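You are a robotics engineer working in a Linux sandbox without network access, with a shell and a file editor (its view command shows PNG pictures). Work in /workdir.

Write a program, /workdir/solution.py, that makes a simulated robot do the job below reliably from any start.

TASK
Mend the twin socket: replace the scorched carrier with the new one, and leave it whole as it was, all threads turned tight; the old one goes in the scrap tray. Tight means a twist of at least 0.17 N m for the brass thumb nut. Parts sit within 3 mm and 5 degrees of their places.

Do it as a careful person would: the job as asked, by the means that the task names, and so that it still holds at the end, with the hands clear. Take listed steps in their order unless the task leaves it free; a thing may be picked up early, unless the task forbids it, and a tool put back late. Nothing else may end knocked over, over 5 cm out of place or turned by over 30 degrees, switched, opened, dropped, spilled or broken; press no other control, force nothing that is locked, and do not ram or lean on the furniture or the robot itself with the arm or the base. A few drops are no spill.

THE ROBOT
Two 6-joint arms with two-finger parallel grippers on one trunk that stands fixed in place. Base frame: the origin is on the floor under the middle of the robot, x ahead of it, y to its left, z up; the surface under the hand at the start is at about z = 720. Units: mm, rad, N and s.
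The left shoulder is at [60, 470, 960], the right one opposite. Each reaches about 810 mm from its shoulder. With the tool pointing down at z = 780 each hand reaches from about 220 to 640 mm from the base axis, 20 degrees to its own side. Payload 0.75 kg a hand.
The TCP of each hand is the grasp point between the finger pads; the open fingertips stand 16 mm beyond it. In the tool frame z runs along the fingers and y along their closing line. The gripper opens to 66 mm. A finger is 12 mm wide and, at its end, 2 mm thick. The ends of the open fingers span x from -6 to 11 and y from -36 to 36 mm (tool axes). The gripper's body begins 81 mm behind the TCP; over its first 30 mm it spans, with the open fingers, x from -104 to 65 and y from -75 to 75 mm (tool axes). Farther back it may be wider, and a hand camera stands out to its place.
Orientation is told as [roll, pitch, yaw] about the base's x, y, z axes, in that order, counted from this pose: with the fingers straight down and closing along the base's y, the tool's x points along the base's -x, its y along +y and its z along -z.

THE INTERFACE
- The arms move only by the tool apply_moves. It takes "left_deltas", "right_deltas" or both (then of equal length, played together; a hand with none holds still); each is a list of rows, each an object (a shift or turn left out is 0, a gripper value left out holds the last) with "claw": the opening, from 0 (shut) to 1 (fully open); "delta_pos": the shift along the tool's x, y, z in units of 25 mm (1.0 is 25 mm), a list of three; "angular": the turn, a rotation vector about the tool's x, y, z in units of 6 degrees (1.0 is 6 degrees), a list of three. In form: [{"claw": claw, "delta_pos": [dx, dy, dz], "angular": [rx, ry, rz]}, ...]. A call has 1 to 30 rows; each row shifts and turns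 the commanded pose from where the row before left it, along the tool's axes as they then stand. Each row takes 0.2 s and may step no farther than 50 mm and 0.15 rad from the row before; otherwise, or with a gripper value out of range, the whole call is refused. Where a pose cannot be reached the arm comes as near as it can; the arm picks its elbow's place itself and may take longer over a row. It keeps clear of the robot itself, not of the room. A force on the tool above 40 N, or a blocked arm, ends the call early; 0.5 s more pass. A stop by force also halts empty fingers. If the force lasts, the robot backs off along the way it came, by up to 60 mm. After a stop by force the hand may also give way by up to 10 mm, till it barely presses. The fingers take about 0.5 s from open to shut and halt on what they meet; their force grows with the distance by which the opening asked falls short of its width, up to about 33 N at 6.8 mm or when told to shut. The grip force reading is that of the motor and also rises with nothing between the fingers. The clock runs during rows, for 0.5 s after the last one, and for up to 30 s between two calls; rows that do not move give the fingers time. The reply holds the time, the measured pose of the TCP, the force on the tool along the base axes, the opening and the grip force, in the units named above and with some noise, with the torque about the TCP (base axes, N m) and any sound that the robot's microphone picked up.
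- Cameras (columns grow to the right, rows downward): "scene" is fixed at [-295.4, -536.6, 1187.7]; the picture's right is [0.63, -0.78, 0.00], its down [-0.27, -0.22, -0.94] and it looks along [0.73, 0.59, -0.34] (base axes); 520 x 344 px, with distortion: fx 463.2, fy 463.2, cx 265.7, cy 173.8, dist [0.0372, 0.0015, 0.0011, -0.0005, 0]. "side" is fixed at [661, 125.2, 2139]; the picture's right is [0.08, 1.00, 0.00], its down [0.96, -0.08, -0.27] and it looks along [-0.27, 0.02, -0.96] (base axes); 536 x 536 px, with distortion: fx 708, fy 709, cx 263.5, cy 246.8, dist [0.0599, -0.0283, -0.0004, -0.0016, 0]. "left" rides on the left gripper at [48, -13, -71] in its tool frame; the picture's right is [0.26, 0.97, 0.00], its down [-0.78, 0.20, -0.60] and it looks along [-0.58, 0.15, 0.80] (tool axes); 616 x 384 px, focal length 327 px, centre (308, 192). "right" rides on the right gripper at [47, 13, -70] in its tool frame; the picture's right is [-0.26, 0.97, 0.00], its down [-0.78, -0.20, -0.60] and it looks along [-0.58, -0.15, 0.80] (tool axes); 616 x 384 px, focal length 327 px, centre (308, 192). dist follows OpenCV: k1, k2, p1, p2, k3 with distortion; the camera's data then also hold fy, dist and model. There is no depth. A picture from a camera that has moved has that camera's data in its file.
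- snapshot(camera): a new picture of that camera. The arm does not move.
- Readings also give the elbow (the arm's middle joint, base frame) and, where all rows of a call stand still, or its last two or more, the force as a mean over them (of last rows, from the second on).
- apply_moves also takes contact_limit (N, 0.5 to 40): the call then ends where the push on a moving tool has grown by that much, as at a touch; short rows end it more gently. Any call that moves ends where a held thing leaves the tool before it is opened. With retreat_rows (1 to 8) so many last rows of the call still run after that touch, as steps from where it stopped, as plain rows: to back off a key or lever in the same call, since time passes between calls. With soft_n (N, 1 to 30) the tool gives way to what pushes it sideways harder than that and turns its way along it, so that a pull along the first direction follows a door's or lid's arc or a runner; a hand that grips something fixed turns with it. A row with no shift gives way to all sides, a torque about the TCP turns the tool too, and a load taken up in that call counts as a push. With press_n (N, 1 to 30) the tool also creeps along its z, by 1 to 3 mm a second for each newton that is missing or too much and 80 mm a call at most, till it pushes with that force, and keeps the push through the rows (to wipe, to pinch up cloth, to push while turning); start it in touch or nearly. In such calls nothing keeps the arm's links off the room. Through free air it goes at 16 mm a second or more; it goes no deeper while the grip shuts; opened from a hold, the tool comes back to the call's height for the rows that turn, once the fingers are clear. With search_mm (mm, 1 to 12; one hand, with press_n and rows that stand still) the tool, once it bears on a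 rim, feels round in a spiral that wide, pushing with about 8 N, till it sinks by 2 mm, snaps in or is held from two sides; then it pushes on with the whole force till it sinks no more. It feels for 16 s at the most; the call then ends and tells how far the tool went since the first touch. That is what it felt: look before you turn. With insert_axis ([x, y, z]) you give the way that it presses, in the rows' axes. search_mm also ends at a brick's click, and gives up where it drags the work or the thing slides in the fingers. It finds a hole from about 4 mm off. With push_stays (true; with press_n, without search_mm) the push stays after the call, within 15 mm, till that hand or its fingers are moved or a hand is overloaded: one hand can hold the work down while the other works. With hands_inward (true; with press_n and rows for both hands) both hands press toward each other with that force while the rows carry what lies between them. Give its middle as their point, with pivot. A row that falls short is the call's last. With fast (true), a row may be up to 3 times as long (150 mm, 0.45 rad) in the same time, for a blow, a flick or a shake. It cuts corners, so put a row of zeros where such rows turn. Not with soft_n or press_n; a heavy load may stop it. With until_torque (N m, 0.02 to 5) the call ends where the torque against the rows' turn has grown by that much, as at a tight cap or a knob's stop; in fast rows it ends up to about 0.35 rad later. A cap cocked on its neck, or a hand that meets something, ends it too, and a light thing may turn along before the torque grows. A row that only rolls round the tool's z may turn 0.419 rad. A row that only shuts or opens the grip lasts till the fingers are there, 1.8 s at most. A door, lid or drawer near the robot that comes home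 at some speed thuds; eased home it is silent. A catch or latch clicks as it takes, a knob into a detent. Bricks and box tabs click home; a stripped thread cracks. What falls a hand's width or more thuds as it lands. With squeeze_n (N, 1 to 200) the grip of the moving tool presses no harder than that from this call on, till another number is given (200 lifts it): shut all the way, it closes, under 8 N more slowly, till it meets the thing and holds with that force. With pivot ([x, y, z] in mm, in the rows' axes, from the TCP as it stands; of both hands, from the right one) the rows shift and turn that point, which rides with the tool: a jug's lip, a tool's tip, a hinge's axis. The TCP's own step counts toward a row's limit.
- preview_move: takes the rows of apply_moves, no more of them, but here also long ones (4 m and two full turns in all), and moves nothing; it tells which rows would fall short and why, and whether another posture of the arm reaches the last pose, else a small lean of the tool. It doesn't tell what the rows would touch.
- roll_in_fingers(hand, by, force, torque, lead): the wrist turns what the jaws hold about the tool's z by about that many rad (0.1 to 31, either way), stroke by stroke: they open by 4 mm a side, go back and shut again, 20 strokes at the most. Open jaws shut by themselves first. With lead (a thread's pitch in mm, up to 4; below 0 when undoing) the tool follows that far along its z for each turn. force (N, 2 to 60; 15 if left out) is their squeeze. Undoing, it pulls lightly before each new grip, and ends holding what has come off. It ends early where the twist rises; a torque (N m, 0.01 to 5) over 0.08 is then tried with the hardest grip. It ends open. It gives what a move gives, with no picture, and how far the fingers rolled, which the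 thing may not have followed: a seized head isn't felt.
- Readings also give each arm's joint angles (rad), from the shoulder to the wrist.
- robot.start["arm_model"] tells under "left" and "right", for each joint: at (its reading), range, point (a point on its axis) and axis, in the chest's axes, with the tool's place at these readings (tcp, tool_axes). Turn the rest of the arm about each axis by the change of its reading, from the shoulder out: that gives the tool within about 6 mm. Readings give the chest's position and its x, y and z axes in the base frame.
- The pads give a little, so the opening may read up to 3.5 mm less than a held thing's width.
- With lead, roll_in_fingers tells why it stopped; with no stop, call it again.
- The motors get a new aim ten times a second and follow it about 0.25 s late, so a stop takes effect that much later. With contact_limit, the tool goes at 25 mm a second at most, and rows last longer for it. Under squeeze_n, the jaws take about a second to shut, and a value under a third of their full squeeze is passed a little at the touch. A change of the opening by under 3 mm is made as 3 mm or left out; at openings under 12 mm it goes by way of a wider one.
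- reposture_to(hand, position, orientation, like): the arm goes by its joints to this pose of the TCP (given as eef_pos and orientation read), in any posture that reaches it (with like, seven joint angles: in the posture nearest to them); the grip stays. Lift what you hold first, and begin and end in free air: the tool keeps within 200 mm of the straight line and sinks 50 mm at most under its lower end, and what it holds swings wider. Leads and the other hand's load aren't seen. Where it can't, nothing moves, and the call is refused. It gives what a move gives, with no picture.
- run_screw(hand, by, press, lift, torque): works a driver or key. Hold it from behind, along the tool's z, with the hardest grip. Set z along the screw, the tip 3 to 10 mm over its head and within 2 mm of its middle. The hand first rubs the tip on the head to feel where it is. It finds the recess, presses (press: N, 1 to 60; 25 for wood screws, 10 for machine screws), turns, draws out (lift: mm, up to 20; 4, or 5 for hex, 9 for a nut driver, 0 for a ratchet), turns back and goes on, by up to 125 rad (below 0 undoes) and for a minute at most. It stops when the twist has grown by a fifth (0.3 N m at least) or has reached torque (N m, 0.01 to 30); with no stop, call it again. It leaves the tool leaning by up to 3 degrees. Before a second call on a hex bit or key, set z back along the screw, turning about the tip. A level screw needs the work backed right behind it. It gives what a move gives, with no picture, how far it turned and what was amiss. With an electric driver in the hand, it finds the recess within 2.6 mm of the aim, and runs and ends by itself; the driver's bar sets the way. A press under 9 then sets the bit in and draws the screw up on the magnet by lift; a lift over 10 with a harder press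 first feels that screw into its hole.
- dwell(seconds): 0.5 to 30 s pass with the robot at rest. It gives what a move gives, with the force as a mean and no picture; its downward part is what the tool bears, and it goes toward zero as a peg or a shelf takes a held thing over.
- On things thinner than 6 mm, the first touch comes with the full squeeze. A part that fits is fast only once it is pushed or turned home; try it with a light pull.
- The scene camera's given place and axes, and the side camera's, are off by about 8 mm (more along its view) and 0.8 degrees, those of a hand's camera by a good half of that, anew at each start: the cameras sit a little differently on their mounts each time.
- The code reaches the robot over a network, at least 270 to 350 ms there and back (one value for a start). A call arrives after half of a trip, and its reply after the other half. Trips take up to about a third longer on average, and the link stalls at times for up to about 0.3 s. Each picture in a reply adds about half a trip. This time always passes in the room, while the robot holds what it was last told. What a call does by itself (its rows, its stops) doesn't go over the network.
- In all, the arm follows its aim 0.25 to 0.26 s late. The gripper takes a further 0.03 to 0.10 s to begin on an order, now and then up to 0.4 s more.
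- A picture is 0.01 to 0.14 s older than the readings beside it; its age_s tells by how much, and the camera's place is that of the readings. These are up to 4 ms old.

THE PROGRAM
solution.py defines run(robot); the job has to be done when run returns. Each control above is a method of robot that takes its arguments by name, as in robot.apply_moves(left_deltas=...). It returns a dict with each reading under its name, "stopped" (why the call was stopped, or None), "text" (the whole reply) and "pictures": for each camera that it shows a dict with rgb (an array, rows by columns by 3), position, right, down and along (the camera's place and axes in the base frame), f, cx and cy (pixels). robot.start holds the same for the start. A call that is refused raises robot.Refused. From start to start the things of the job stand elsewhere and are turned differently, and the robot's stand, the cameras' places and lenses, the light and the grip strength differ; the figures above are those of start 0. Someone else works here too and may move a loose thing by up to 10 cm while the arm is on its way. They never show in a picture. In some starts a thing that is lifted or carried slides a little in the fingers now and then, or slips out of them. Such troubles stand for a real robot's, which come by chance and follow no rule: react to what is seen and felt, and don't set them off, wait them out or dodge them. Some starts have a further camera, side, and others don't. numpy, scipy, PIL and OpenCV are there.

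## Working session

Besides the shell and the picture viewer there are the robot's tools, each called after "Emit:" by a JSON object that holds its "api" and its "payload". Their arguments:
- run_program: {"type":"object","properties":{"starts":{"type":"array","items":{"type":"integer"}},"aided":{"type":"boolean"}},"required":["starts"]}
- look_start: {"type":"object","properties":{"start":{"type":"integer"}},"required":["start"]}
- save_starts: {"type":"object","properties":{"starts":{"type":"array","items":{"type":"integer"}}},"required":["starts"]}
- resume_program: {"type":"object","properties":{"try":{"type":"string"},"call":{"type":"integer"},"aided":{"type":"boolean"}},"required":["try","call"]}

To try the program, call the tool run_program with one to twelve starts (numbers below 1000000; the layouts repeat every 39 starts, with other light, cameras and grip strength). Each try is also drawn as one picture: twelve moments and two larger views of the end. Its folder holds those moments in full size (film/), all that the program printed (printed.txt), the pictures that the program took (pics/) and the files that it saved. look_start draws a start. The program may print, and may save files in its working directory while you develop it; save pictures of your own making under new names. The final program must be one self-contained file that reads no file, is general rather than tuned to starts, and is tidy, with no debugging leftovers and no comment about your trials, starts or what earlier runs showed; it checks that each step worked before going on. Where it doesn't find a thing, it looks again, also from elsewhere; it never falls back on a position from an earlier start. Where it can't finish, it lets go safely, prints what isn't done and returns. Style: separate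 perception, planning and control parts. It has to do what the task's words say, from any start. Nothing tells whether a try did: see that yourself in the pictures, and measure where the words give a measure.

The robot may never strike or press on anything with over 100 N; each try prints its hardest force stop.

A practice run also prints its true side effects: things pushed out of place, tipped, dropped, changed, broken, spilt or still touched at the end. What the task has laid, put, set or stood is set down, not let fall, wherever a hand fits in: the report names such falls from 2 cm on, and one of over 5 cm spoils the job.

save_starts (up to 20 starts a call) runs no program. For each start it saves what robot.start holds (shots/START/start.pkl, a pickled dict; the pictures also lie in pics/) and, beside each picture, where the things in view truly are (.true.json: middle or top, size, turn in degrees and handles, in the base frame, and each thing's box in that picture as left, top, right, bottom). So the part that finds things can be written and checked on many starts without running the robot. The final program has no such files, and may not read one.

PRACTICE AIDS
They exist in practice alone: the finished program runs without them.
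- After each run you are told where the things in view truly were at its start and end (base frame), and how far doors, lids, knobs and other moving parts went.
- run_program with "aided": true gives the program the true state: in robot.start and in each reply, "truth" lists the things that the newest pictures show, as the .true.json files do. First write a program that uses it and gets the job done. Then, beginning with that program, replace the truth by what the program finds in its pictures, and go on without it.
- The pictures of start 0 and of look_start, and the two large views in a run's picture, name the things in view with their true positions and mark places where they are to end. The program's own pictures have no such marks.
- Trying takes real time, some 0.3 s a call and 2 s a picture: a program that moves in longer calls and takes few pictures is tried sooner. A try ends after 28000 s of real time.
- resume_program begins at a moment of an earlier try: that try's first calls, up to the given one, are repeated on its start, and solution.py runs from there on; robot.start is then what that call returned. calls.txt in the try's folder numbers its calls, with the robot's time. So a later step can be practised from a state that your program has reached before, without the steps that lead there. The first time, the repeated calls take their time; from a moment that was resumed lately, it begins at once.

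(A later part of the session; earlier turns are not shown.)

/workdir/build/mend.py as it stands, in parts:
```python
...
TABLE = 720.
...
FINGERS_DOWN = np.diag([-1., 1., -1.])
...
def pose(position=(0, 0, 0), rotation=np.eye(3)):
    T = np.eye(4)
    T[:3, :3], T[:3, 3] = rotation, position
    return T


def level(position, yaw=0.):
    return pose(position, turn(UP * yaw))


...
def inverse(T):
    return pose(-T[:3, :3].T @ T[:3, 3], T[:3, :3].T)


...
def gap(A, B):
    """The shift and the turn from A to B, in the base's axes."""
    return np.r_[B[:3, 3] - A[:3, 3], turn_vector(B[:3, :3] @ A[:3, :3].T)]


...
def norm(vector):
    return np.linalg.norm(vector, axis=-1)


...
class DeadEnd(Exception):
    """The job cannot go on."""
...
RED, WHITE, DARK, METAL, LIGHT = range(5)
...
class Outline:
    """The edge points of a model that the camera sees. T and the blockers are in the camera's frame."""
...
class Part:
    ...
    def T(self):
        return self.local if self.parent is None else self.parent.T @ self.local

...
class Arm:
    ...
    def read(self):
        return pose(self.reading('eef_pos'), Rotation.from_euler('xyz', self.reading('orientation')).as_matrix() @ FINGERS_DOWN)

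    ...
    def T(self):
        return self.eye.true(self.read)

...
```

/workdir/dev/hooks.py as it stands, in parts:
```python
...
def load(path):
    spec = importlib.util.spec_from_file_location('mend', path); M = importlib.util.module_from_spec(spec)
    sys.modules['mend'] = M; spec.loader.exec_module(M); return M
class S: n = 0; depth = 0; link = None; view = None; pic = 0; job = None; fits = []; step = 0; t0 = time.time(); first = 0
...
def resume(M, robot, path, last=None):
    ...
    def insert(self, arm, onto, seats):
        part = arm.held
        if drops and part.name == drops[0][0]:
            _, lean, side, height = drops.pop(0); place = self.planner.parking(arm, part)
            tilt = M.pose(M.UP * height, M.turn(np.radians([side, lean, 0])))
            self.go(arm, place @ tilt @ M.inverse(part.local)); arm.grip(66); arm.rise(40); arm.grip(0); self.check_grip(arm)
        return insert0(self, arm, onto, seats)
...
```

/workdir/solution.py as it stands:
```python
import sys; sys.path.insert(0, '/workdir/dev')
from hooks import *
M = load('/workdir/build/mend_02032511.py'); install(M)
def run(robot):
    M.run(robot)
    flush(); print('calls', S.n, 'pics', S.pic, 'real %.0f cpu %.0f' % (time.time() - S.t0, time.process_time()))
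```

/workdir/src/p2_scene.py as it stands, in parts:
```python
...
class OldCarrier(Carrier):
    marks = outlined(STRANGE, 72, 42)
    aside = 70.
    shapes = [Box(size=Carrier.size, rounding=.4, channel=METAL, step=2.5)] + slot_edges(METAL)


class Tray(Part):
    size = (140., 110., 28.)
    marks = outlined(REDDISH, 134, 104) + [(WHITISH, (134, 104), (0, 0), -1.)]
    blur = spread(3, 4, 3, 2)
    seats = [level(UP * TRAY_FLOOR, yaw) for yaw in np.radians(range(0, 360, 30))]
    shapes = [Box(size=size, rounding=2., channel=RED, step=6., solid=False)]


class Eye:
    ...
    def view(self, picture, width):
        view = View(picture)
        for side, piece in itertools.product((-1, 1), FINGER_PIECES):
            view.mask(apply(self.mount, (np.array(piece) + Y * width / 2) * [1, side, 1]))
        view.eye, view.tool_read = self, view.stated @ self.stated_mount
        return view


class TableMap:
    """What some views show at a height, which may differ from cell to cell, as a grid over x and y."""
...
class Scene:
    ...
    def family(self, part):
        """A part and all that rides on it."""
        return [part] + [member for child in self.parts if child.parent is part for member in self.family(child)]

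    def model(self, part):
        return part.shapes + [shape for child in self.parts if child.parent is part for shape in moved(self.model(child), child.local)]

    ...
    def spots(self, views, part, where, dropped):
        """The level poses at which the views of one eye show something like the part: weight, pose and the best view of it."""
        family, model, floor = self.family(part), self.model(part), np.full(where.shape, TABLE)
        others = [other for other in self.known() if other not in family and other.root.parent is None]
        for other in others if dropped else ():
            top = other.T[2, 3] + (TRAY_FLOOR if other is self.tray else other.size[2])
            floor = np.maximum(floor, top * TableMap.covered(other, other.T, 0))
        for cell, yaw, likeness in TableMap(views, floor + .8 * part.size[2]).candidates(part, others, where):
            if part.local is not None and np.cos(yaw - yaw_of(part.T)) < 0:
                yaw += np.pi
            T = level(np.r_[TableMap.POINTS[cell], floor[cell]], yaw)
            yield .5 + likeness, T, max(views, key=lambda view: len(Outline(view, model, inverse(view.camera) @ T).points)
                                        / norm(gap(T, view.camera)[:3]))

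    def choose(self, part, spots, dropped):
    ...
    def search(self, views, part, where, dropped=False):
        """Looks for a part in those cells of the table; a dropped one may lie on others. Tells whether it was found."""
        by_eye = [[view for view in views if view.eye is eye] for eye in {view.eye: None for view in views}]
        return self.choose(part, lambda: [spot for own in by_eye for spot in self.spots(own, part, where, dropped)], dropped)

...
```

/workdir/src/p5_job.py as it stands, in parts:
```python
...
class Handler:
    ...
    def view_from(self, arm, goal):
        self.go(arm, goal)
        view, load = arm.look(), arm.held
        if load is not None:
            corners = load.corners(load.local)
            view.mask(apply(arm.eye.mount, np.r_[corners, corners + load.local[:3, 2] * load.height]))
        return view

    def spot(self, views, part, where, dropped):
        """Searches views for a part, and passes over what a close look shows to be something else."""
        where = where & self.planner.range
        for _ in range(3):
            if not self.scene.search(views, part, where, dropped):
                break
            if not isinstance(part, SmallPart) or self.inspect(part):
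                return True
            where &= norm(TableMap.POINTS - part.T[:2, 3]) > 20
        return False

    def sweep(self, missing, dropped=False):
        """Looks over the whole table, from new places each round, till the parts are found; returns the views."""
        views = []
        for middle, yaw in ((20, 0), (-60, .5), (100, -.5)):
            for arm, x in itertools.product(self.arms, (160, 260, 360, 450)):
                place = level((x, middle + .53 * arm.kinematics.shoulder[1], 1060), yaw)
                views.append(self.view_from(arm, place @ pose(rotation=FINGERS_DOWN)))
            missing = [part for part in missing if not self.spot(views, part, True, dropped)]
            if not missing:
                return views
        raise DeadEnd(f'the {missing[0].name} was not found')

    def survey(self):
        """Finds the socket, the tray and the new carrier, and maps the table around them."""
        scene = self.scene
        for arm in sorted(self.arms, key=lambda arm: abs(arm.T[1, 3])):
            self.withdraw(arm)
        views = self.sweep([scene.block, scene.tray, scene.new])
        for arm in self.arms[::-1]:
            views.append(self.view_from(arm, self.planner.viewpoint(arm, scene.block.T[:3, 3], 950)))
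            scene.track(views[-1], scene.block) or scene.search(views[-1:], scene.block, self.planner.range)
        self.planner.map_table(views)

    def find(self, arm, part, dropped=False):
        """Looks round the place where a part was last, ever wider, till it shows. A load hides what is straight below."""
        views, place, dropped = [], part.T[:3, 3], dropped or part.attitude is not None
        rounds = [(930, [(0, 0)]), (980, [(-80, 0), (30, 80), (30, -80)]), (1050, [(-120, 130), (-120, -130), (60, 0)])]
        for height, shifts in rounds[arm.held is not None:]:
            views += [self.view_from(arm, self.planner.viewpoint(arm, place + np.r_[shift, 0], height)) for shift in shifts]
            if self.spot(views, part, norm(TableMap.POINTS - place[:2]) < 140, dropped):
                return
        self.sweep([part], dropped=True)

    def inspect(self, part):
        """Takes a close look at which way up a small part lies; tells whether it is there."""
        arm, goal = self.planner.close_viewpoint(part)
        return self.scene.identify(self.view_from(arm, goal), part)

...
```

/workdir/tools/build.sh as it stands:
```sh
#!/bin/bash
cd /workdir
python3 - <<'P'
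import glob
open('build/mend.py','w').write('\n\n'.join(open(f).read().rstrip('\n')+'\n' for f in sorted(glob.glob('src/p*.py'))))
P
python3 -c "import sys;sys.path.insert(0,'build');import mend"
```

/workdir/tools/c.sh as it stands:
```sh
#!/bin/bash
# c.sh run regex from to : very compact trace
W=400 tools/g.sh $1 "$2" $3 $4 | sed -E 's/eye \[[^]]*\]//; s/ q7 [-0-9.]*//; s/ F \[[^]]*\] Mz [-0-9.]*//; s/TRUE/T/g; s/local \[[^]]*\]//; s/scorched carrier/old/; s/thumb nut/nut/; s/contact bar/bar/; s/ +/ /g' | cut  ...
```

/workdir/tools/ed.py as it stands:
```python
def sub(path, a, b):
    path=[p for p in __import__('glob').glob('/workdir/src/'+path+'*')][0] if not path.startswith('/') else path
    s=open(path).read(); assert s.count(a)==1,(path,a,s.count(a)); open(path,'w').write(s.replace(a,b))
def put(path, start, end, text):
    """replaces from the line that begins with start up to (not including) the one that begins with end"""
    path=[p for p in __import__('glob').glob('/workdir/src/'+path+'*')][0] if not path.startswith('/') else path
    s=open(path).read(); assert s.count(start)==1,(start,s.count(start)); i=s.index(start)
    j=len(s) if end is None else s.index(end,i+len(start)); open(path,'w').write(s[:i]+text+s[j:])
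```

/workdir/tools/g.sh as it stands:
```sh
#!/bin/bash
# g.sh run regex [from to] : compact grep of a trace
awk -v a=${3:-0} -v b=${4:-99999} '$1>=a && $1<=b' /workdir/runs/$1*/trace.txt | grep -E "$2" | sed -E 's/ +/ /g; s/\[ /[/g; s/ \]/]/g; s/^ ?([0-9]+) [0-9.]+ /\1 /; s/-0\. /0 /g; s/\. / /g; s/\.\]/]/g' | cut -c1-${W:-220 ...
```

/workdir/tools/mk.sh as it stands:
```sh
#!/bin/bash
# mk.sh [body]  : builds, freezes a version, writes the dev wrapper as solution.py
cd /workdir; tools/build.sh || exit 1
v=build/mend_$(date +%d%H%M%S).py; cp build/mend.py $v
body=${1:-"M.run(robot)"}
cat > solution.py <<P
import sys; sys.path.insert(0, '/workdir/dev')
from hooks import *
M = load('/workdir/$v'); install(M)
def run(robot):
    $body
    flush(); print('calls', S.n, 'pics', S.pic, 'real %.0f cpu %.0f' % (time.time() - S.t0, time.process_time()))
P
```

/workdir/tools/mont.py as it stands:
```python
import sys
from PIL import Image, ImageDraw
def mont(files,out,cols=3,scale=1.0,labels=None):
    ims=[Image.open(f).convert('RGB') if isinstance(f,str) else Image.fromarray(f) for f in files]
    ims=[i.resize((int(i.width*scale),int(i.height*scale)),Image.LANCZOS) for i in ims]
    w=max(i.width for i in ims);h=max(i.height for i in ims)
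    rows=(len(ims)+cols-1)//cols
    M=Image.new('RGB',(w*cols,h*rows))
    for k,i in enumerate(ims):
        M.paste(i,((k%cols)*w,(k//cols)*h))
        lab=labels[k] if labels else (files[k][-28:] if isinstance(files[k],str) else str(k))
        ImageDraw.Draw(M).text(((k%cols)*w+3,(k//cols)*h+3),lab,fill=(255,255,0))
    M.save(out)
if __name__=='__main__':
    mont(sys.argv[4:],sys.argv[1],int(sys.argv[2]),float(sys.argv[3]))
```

View /tmp/m.png

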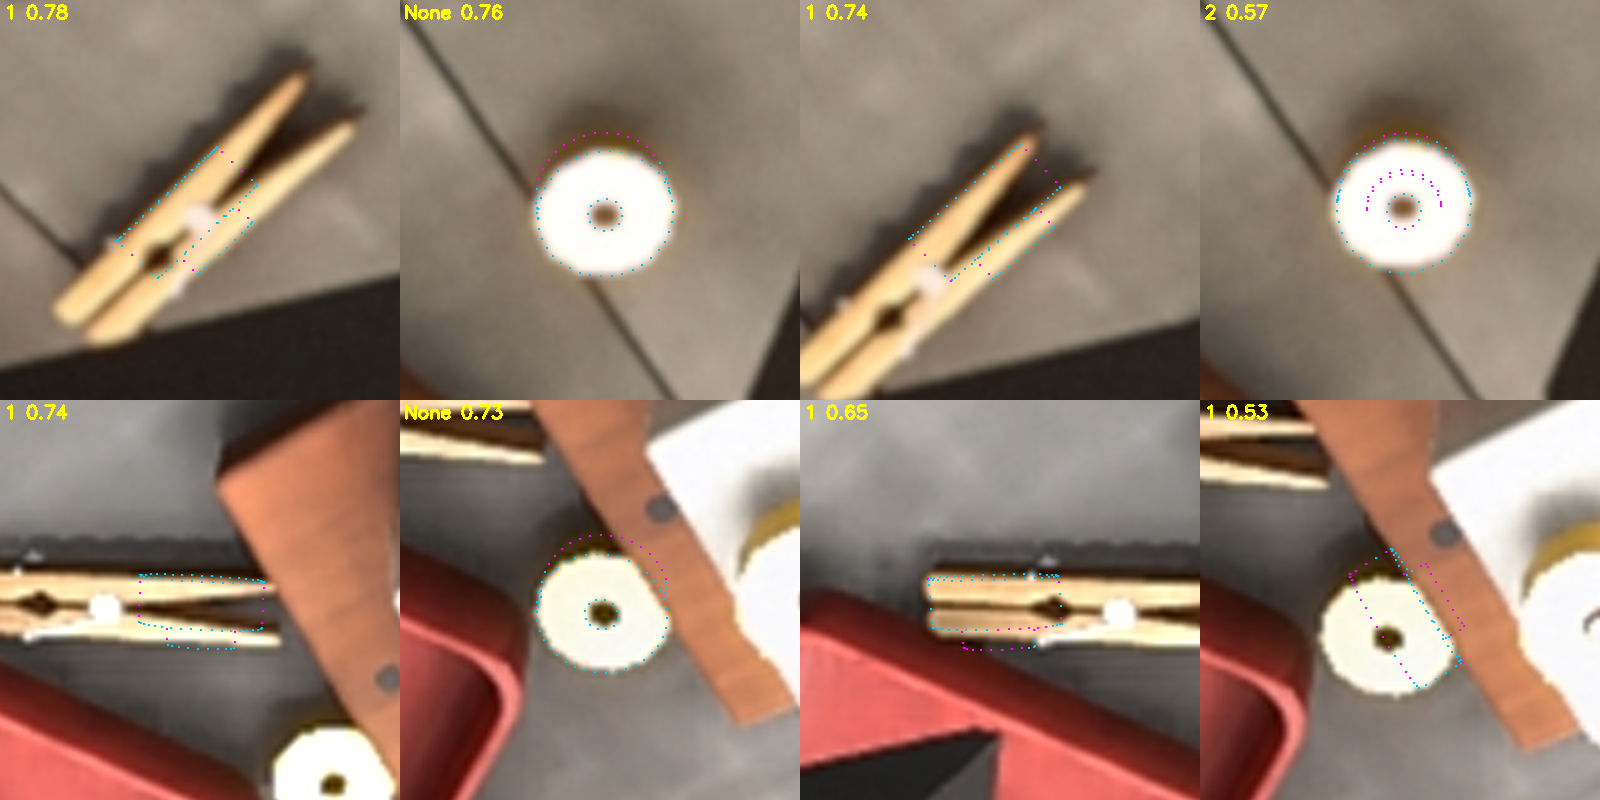

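```bash
cd /workdir && cat > /tmp/e.py <<'E'
exec(open('tools/ed.py').read())
sub('p2','''        family, model, floor = self.family(part), self.model(part), np.full(where.shape, TABLE)
''','''        family, model, floor = self.family(part), self.model(part), np.full(where.shape, TABLE)
        trust = .6 if part.attitude == 1 else 1.  # a part on its side shows mostly straight edges, as many things do
''')
sub('p2','''            yield .5 + likeness, T, max(views, key=lambda view: len(Outline(view, model, inverse(view.camera) @ T).points)
                                        / norm(gap(T, view.camera)[:3]))
''','''            best = max(views, key=lambda view: len(Outline(view, model, inverse(view.camera) @ T).points) / norm(gap(T, view.camera)[:3]))
            yield trust * (.5 + likeness), T, best
''')
put('p5','    def spot(self, views','    def survey(self)','''    def spot(self, views, part, where, dropped):
        """Searches views for a part in those cells, and strikes off the ones where a close look shows something else."""
        for _ in range(3):
            if not self.scene.search(views, part, where, dropped):
                break
            if not isinstance(part, SmallPart) or self.inspect(part):
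                return True
            where &= norm(TableMap.POINTS - part.T[:2, 3]) > 22
        return False

    def sweep(self, missing, dropped=False):
        """Looks over the whole table, from new places each round, till the parts are found; returns the views."""
        views, where = [], self.planner.range.copy()
        for middle, yaw in ((20, 0), (-60, .5), (100, -.5)):
            for arm, x in itertools.product(self.arms, (160, 260, 360, 450)):
                place = level((x, middle + .53 * arm.kinematics.shoulder[1], 1060), yaw)
                views.append(self.view_from(arm, place @ pose(rotation=FINGERS_DOWN)))
            missing = [part for part in missing if not self.spot(views, part, where, dropped)]
            if not missing:
                return views
        raise DeadEnd(f'the {missing[0].name} was not found')

''')
sub('p5','''        rounds = [(930''','''        near = self.planner.range & (norm(TableMap.POINTS - place[:2]) < 140)
        rounds = [(930''')
sub('p5','self.spot(views, part, norm(TableMap.POINTS - place[:2]) < 140, dropped)','self.spot(views, part, near, dropped)')
E
python3 /tmp/e.py; tools/build.sh; python3 tools/srch.py 040_start176 032_start51 | cut -c1-110; tools/c.sh 040_start181 "STEP|TROUBLE" 0 999 | head -14; tools/c.sh 040_start182 "STEP" 0 999 | tail -3
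```

```text
032_start51 [67] nut was ok now ANone at [362  10 720] err 11 3s
032_start51 [85] nut was FAIL now ANone at [420  -7 720] err 18 3s
032_start51 [85, 86, 87, 88] nut was FAIL now ANone at [420  -8 720] err 18 3s
032_start51 [85, 86, 87, 88, 89, 90, 91] nut was ok now ANone at [420  -8 720] err 18 3s
040_start176 [79] nut was FAIL now ANone at [391 146 721] err 21 3s
040_start176 [79, 80, 81, 82] nut was FAIL now ANone at [392 145 720] err 20 3s
040_start176 [79, 80, 81, 82, 83, 84, 85] nut was FAIL now ANone at [390 146 721] err 21 4s
040_start176 [104] nut was FAIL now False 3s
040_start176 [104, 105, 106, 107] nut was FAIL now False 3s
040_start176 [104, 105, 106, 107, 108, 109, 110] nut was FAIL now A1 at [672 224 717] err 271 3s
0 === STEP 0 call 0 real 1 cpu 1
30 === STEP 1 call 30 real 90 cpu 13
30 === STEP 2 call 30 real 90 cpu 13
124 === STEP 3 call 124 real 283 cpu 17
211 === STEP 4 call 211 real 474 cpu 20
243 === STEP 5 call 243 real 534 cpu 22
274 === STEP 6 call 274 real 588 cpu 26
321 === STEP 7 call 321 real 657 cpu 29
368 === STEP 8 call 368 real 732 cpu 33
401 === STEP 9 call 401 real 783 cpu 37
423 !!! TROUBLE the scrap tray was not where it had been
440 !!! TROUBLE the scrap tray was not where it had been
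524 === STEP 10 call 524 real 954 cpu 51
525 === STEP 11 call 525 real 956 cpu 51
507 === STEP 11 call 507 real 1046 cpu 43
746 === STEP 12 call 746 real 1417 cpu 75
748 === STEP 13 call 748 real 1421 cpu 75
```

```bash
cd /workdir && cat >> dev/hooks.py <<'E'

def auto(M, robot, cases):
    """practice only: cases = [(path, call, last)]; picks the one whose call has the time of robot.start"""
    for path, call, last in cases:
        with open('/workdir/runs/' + path.split('/')[0] + '/log.pkl', 'rb') as f:
            t = None
            while True:
                n, c, k, r = pickle.load(f); t = r.get('time_s', t)
                if n == call: break
        if abs(t - robot.start['time_s']) < 1.5: return resume(M, robot, path, last)
    print('no case at', robot.start['time_s'])
E
tools/mk.sh "auto(M, robot, [('040_start181/ck09',401,10),('040_start192/ck09',429,10),('040_start176/v78:12',688,13),('040_start182/v83:11',546,13)])"
```

```text
(no output)
```

Emit:
{"api": "resume_program", "payload": {"try": "040_start181", "call": 401, "aided": true}}

```text
start 181: the program ran to its end; ended at 808 s after 38 calls; force stops 0; side effects: none; picture: runs/041_start181/film.png
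truly, at the start (base frame, mm): socket block middle [431.0, 138.0, 757.0], turned -92.0 degrees; new carrier middle [259.0, 449.0, 734.0], turned 120.0 degrees; socket cover middle [431.0, 138.0, 760.0], turned -92.0 degrees; contact bar middle [440.0, 138.0, 758.0], turned -92.0 degrees; brass thumb nut middle [432.0, 198.0, 786.0], turned -92.0 degrees; brass thumb nut middle [429.0, 78.0, 786.0], turned -92.0 degrees; scrap tray top [320.0, -102.0, 724.0], turned -123.0 degrees; scrap tray middle [320.0, -102.0, 734.0], turned -123.0 degrees; leaflet middle [530.0, 520.0, 853.0], turned -84.0 degrees; clothes peg middle [310.0, 130.0, 725.0], turned -85.0 degrees; spares board middle [223.0, 485.0, 723.0], turned -83.0 degrees; cream plug of the power strip middle [585.0, 65.0, 743.0], turned -139.0 degrees
truly, at the end (base frame, mm): socket block middle [439.0, 129.0, 757.0], turned -90.0 degrees; new carrier middle [439.0, 129.0, 748.0], turned -90.0 degrees; socket cover middle [321.0, 361.0, 740.0], turned -151.0 degrees; contact bar middle [430.0, 128.0, 758.0], turned -90.0 degrees; contact bar middle [449.0, 128.0, 758.0], turned -90.0 degrees; brass thumb nut middle [355.0, 303.0, 726.0], turned 4.0 degrees; brass thumb nut middle [318.0, 219.0, 726.0], turned 143.0 degrees; scorched carrier middle [325.0, -98.0, 732.0], turned 56.0 degrees; scrap tray top [320.0, -102.0, 724.0], turned -123.0 degrees; spares board middle [223.0, 485.0, 723.0], turned -83.0 degrees; leaflet middle [530.0, 520.0, 853.0], turned -84.0 degrees; clothes peg middle [310.0, 130.0, 725.0], turned -85.0 degrees; scrap tray middle [320.0, -102.0, 734.0], turned -123.0 degrees
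calls 439 pics 59 real 778 cpu 4
```

Emit:
{"api": "resume_program", "payload": {"try": "040_start192", "call": 429, "aided": true}}

```text
start 192: the program ran to its end; ended at 876 s after 39 calls; force stops 0; side effects: none; picture: runs/042_start192/film.png
truly, at the start (base frame, mm): socket block middle [477.0, 68.0, 757.0], turned -116.0 degrees; new carrier middle [385.0, 335.0, 733.0], turned -11.0 degrees; socket cover middle [477.0, 68.0, 760.0], turned -116.0 degrees; brass thumb nut middle [504.0, 122.0, 786.0], turned -116.0 degrees; brass thumb nut middle [451.0, 14.0, 786.0], turned -116.0 degrees; scrap tray top [272.0, -134.0, 724.0], turned -88.0 degrees; scrap tray middle [272.0, -134.0, 734.0], turned -88.0 degrees; clothes peg middle [360.0, 30.0, 725.0], turned -85.0 degrees; cream plug of the power strip middle [635.0, -35.0, 743.0], turned -139.0 degrees; spares board middle [314.0, 322.0, 723.0], turned -114.0 degrees; tool drawer middle [353.0, -206.0, 606.0], slid to 0.0 (shut 0.0, open 260.0); leaflet middle [637.0, 427.0, 853.0], turned -86.0 degrees
truly, at the end (base frame, mm): socket block middle [456.0, 99.0, 757.0], turned -116.0 degrees; new carrier middle [456.0, 99.0, 748.0], turned 64.0 degrees; socket cover middle [263.0, 166.0, 740.0], turned 94.0 degrees; contact bar middle [449.0, 103.0, 758.0], turned -116.0 degrees; contact bar middle [466.0, 95.0, 758.0], turned -116.0 degrees; brass thumb nut middle [373.0, 215.0, 726.0], turned -151.0 degrees; brass thumb nut middle [338.0, 142.0, 726.0], turned 110.0 degrees; scorched carrier middle [274.0, -133.0, 732.0], turned -87.0 degrees; scrap tray top [272.0, -134.0, 724.0], turned -88.0 degrees; spares board middle [314.0, 322.0, 723.0], turned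 -114.0 degrees; scrap tray middle [272.0, -134.0, 734.0], turned -88.0 degrees; leaflet middle [637.0, 427.0, 853.0], turned -86.0 degrees; tape drawer middle [353.0, 331.0, 606.0], slid to 0.0 (shut 0.0, open 260.0)
truly, parts that move: tool drawer slides from 0 (shut) to 260 (open) mm: 0 at the start, 0 to 0 on the way, 0 at the end; tape drawer slides from 0 (shut) to 260 (open) mm: 0 at the start, 0 to 0 on the way, 0 at the end
calls 468 pics 61 real 756 cpu 4
```

Emit:
{"api": "resume_program", "payload": {"try": "040_start176", "call": 688, "aided": true}}

```text
start 176: the program ran to its end; ended at 1557 s after 147 calls; force stops 0; side effects: none; picture: runs/043_start176/film.png
truly, at the start (base frame, mm): socket block middle [429.0, -10.0, 757.0], turned -81.0 degrees; new carrier middle [278.0, 311.0, 734.0], turned -153.0 degrees; socket cover middle [429.0, -10.0, 760.0], turned -81.0 degrees; contact bar middle [438.0, -9.0, 758.0], turned -81.0 degrees; brass thumb nut middle [420.0, 49.0, 786.0], turned -81.0 degrees; brass thumb nut middle [438.0, -70.0, 786.0], turned -81.0 degrees; scrap tray top [270.0, -120.0, 724.0], turned -94.0 degrees; clothes peg middle [310.0, 30.0, 725.0], turned -85.0 degrees; cream plug of the power strip middle [585.0, -35.0, 743.0], turned -139.0 degrees; spares board middle [230.0, 362.0, 723.0], turned -75.0 degrees; scrap tray middle [270.0, -120.0, 734.0], turned -94.0 degrees; leaflet middle [648.0, 389.0, 853.0], turned -101.0 degrees; tape drawer middle [303.0, 331.0, 606.0], slid to 0.0 (shut 0.0, open 260.0)
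truly, at the end (base frame, mm): socket block middle [433.0, -7.0, 757.0], turned -78.0 degrees; new carrier middle [432.0, -7.0, 748.0], turned -78.0 degrees; socket cover middle [432.0, -7.0, 760.0], turned -78.0 degrees; contact bar middle [423.0, -10.0, 758.0], turned -78.0 degrees; contact bar middle [441.0, -5.0, 758.0], turned -78.0 degrees; brass thumb nut middle [420.0, 52.0, 786.0], turned -172.0 degrees; brass thumb nut middle [445.0, -65.0, 786.0], turned 102.0 degrees; scorched carrier middle [274.0, -119.0, 732.0], turned -93.0 degrees; scrap tray top [270.0, -120.0, 724.0], turned -94.0 degrees; spares board middle [230.0, 362.0, 723.0], turned -75.0 degrees; tape drawer middle [303.0, 331.0, 606.0], slid to 0.0 (shut 0.0, open 260.0); scrap tray middle [270.0, -120.0, 734.0], turned -94.0 degrees; leaflet middle [648.0, 389.0, 853.0], turned -101.0 degrees
truly, parts that move: tape drawer slides from 0 (shut) to 260 (open) mm: 0 at the start, 0 to 0 on the way, 0 at the end; tool drawer slides from 0 (shut) to 260 (open) mm: 0 at the start, 0 to 0 on the way, 0 at the end
Trying again: the thumb nut has moved.
calls 835 pics 91 real 1660 cpu 9
```

Emit:
{"api": "resume_program", "payload": {"try": "040_start182", "call": 546, "aided": true}}

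```text
start 182: the program ran to its end; ended at 1886 s after 439 calls; force stops 0; side effects: none; picture: runs/044_start182/film.png
truly, at the start (base frame, mm): socket block middle [274.0, 192.0, 757.0], turned -82.0 degrees; new carrier middle [311.0, 462.0, 734.0], turned 111.0 degrees; socket cover middle [274.0, 192.0, 760.0], turned -82.0 degrees; brass thumb nut middle [266.0, 252.0, 786.0], turned -82.0 degrees; brass thumb nut middle [282.0, 133.0, 786.0], turned -82.0 degrees; scrap tray top [339.0, -147.0, 724.0], turned -113.0 degrees; clothes peg middle [310.0, 30.0, 725.0], turned -85.0 degrees; leaflet middle [554.0, 363.0, 853.0], turned -97.0 degrees; scrap tray middle [339.0, -147.0, 734.0], turned -113.0 degrees; spares board middle [346.0, 404.0, 723.0], turned -66.0 degrees; cream plug of the power strip middle [585.0, -35.0, 743.0], turned -139.0 degrees; tape drawer middle [303.0, 331.0, 606.0], slid to 0.0 (shut 0.0, open 260.0)
truly, at the end (base frame, mm): socket block middle [276.0, 186.0, 757.0], turned -83.0 degrees; new carrier middle [276.0, 186.0, 748.0], turned 97.0 degrees; socket cover middle [276.0, 187.0, 760.0], turned -83.0 degrees; contact bar middle [285.0, 186.0, 758.0], turned -83.0 degrees; brass thumb nut middle [269.0, 246.0, 786.0], turned 89.0 degrees; brass thumb nut middle [283.0, 127.0, 786.0], turned 64.0 degrees; scorched carrier middle [340.0, -150.0, 732.0], turned 37.0 degrees; scrap tray top [339.0, -147.0, 724.0], turned -113.0 degrees; spares board middle [346.0, 404.0, 723.0], turned -67.0 degrees; leaflet middle [554.0, 363.0, 853.0], turned -97.0 degrees; scrap tray middle [339.0, -147.0, 734.0], turned -113.0 degrees; tape drawer middle [303.0, 331.0, 606.0], slid to 0.0 (shut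 0.0, open 260.0); tool drawer middle [303.0, -206.0, 606.0], slid to 0.0 (shut 0.0, open 260.0)
truly, parts that move: tape drawer slides from 0 (shut) to 260 (open) mm: 0 at the start, 0 to 0 on the way, 0 at the end; tool drawer slides from 0 (shut) to 260 (open) mm: 0 at the start, 0 to 0 on the way, 0 at the end
Trying again: the thumb nut was not where it had been.
Trying again: something is in the way of the thumb nut.
calls 985 pics 131 real 1862 cpu 32
```

```bash
cd /workdir && W=135 tools/c.sh 043_start176 "search|identify|TROUBLE|track thumb" 0 720 | head; echo; W=150 tools/c.sh 044_start182 "search|identify|TROUBLE|plan |lower|stand_up|STEP" 0 790 | head -60; tools/c.sh 041 "track" 0 999;  tools/c.sh 042 "track" 0 999
```

```text
691 track nut ok 0.82/75 d [-40.7 -47.4 0 0 0 0.1] T [412, 147, 726] y157 t0 err [-13 -0.1 0] -23.0
691 !!! TROUBLE the nut has moved
695 track nut ok 0.78/74 d [-0.3 -0.8 0 0 0 -0.3] T [412, 147, 726] y157 t0 err [-12.2 0.2 0] -23.3
698 track nut ok 0.78/74 d [-0.4 -0.6 0 0 0 -5.1] T [412, 147, 726] y157 t0 err [-11.6 0.3 0] -28.5

546 === STEP 11 call 546 real 1013 cpu 2
546 >stand_up nut
546 plan grasp (80.64,left,[5 -5 16]) lean 40
546 plan grasp (80.64,left,[5 -5 16]) lean 40
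554 search nut FAIL 0.16/100 d [0 0 0 0 0 0] 
561 search nut ok 0.37/99 d [-2 -74.1 4.3 3.8 -3.3 -12.5] 
563 identify nut ok 0.82/98 d [-2.1 -0.1 0.1 -2.7 0.7 -0.9] 
563 !!! TROUBLE the nut was not where it had been
563 >stand_up nut
563 plan grasp (66.42,left,[5.8 -5.8 19.2]) lean 48
563 plan grasp (65.69,left,[2.7 -2.7 18.2]) lean 20
574 lower 2 left [0.1 -0.8 -0.2 1.3 3.7 0.9] l at [382.7 152.6 737.2] w 37.7 
578 plan parking [264 -24 720] 
589 lower 3 left [0.8 -1.3 0.4 -7.6 -0.7 -0.9] l at [268 -24 739.7] w 23.8 A2 T [267, -30, 727] y-16 t179 err [-2.2 4.6 -0.6] 38.9
592 plan grasp (2.78,left,[7.1 0 16]) lean 40
607 lower 2 left [0.5 0.5 -0.3 2.7 -5.6 -2.1] l at [271.9 -22.3 735.8] w 37.7 
610 plan parking [264 24 720] 
624 lower 4 left [-5 7.5 -1.6 -8.7 -5.2 22.9] l at [268 31.8 738.4] w 22.1 A1 T [263, 28, 732] y92 t90 err [-4 3.2 -1.6] 29.5
627 plan grasp (1147.59,left,[8.2 0 25.2]) lean 48
627 plan grasp (30.07,left,[0 0 25.2]) lean 0
640 lower 3 left [-0.3 0 0.5 -2.4 1.1 -0.2] l at [258.1 31.6 745.7] w 38.2 
645 plan parking [288 528 720] 
654 lower 3 left [-0.1 -0.1 -0.6 0.1 1.9 0.7] l at [288 527.7 744.7] w 22.1 A1 T [289, 518, 732] y1 t90 err [-1.1 9.9 -0.6] -4.1
657 plan grasp (1.36,left,[7.1 0 22]) lean 40
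669 lower 3 left [0.5 0.7 -0.5 0.4 -0.5 6.6] l at [288.4 536 741.5] w 38.2 
679 plan parking [264 0 720] 
688 lower 1 left [1.5 -0.2 6.4 -2.3 -1.6 1.4] l at [274.2 1.7 741.8] w 22.1 A0 T [267, -1, 727] y34 t4 err [-1.9 0.7 5.3] -22.8
688 !!! TROUBLE something is in the way of the nut
688 >stand_up nut
688 plan parking [444 36 720] 
698 lower 3 left [0.2 -1.5 0 -7.9 -2.8 -0.1] l at [434.9 32.9 735.3] w 22.1 A0 T [452, 28, 727] y-146 t3 err [-7.4 6.5 -1] -22.9
704 identify nut ok 0.61/100 d [-0.6 -2.8 1 4.7 -1.7 -179.8] T [451, 28, 726] y-146 t0 err [-7.2 3.6 1] -22.7
704 plan grasp (49.52,left,[5.5 0 19.2]) lean 30
704 plan grasp (49.52,left,[5.5 0 19.2]) lean 30
717 lower 2 left [-1.2 -0.5 -0.5 -4.9 1.3 2.3] l at [437.6 30.4 739.4] w 35.0 
746 lower 2 left [0.5 -0.1 -0.4 -4.1 -2.3 -2.5] l at [284 135.3 807.4] w 22.1 T [285, 125, 792] y75 t0 err [-4.3 5.9 -0.6] -21.8
760 lower 2 left [-0.6 0.5 -0.3 3.9 0.2 -1] l at [279.5 130.5 806.4] w 36.1 
406 track old ok 0.74/225 d [-0.6 -0.5 0 0 0 0.5] T [283, 36, 728] y-90 t0 err [-5.8 9.3 0.5] 0.5
409 track old ok 0.75/251 d [-0.1 0.1 0 0.1 0 -0] T [283, 36, 728] y-90 t0 err [-5.9 9.1 0.5] 0.5
421 track scrap tray ok 0.92/17 d [-1.5 4.7 0 0 0 0.2] T [320, -102, 734] y-123 t0 err [3.6 7.7 0.1] 0.3
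436 track scrap tray ok 0.95/39 d [-1.6 1 0 0 0 0.2] T [320, -102, 734] y-123 t0 err [1.9 6.9 0.1] 0.5
436 track old ok 0.82/221 d [-0.5 0.4 -0.4 0 -0.5 -0.6] T [325, -98, 732] y56 t0 err [0.2 6.2 0.1] 0.7
434 track old ok 0.72/217 d [-0.5 -0.4 0 0 0.1 0.4] 
438 track old ok 0.68/225 d [0 0 0 0 0 0] T [289, 8, 728] y-176 t0 err [0.4 2.5 0.5] -0.2
452 track scrap tray ok 0.90/19 d [-0.1 0.8 0 0 0 -0.3] T [272, -134, 734] y-88 t0 err [2.3 4.2 0.1] 0.6
465 track scrap tray ok 0.95/40 d [-0.5 0.1 0 0 0 -0.3] T [272, -134, 734] y-88 t0 err [2.3 3.7 0.1] 0.3
465 track old ok 0.77/216 d [0.1 -0.5 -0.4 -0.7 -0.2 -0.2] T [274, -133, 732] y-87 t0 err [1.4 3.6 0.1] -0.7
```

```bash
cd /workdir && ls runs/041_start181/v*.jpg runs/042_start192/v*.jpg | tr '\n' ' '; python3 - <<'E'
import sys;sys.path.insert(0,'tools')
from mont import mont
mont(['runs/041_start181/v058.jpg','runs/041_start181/v059.jpg','runs/042_start192/v060.jpg','runs/042_start192/v061.jpg'],'/tmp/m.png',2,.6,['']*4)
E
```

```text
runs/041_start181/v055.jpg runs/041_start181/v056.jpg runs/041_start181/v057.jpg runs/041_start181/v058.jpg runs/041_start181/v059.jpg runs/042_start192/v057.jpg runs/042_start192/v058.jpg runs/042_start192/v059.jpg runs/042_start192/v060.jpg runs/042_start192/v061.jpg 
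```

View /tmp/m.png

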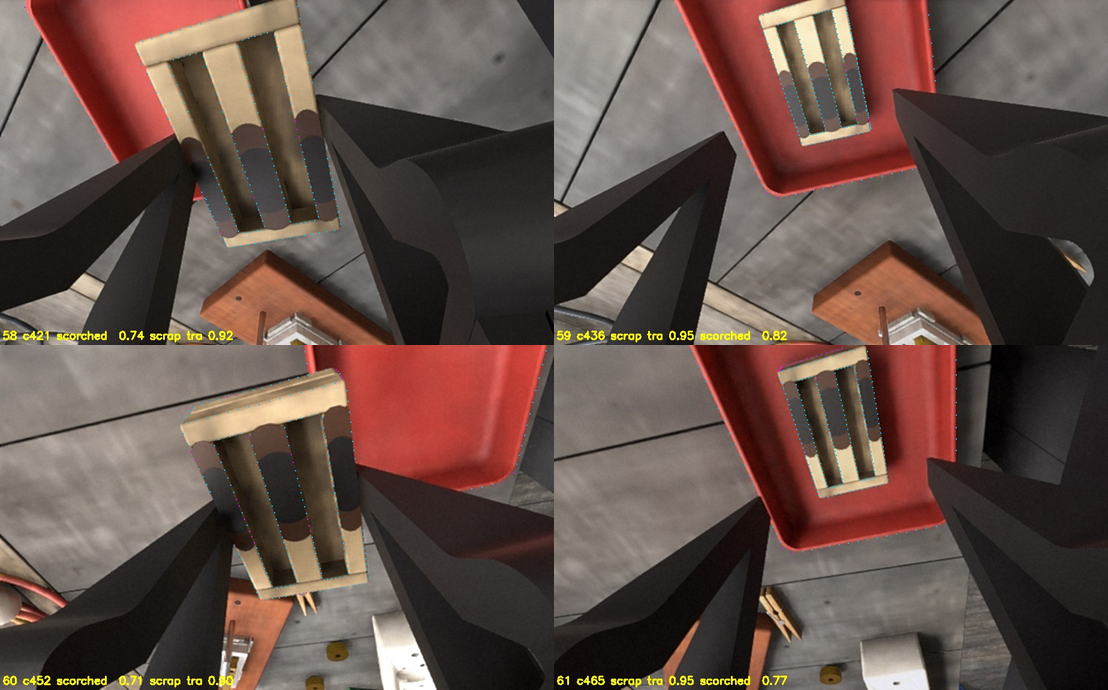

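```bash
cd /workdir && cat > /tmp/e.py <<'E'
exec(open('tools/ed.py').read())
sub('p2','channel=RED, step=6., solid=False','channel=RED, step=4., solid=False')
sub('p2','    aside = 70.\n','    aside = 80.\n')
E
python3 /tmp/e.py; tools/mk.sh; cat tools/sum.py
```

```text
"""sum.py RUN : one line per start with the calls per step, and the troubles"""
import sys,glob,re
for d in sorted(glob.glob('/workdir/runs/%s*'%sys.argv[1]),key=lambda d:int(d.split('start')[-1])):
    try: L=open(d+'/trace.txt').read().split('\n')
    except: continue
    steps=[(int(l.split()[0]),l.split()[4]) for l in L if '=== STEP' in l]; last=[l for l in L if l.strip()][-1].split()
    ends=[s[0] for s in steps[1:]]+[int(last[0])]
    print(d.split('_')[-1],' '.join('%s:%d'%(s[1],e-s[0]) for s,e in zip(steps,ends)),'| calls',last[0],'t',last[1])
    st=None;out=[]
    for l in L:
        if '=== STEP' in l: st=l.split()[4]
        if 'TROUBLE' in l: out.append('[%s c%s] %s'%(st,l.split()[0],re.sub(r'stopped in row \d+ \(\w+ hand\): |the |; the commanded.*','',l.split('TROUBLE')[1].strip())[:48]))
    if out: print('   ','; '.join(out[:int(sys.argv[2]) if len(sys.argv)>2 else 8]))
    for l in open(d+'/printed.txt').read().split('\n'):
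        if l.startswith('Cannot') or 'Error' in l: print('    ',l.split('Not done')[0][:150])
```

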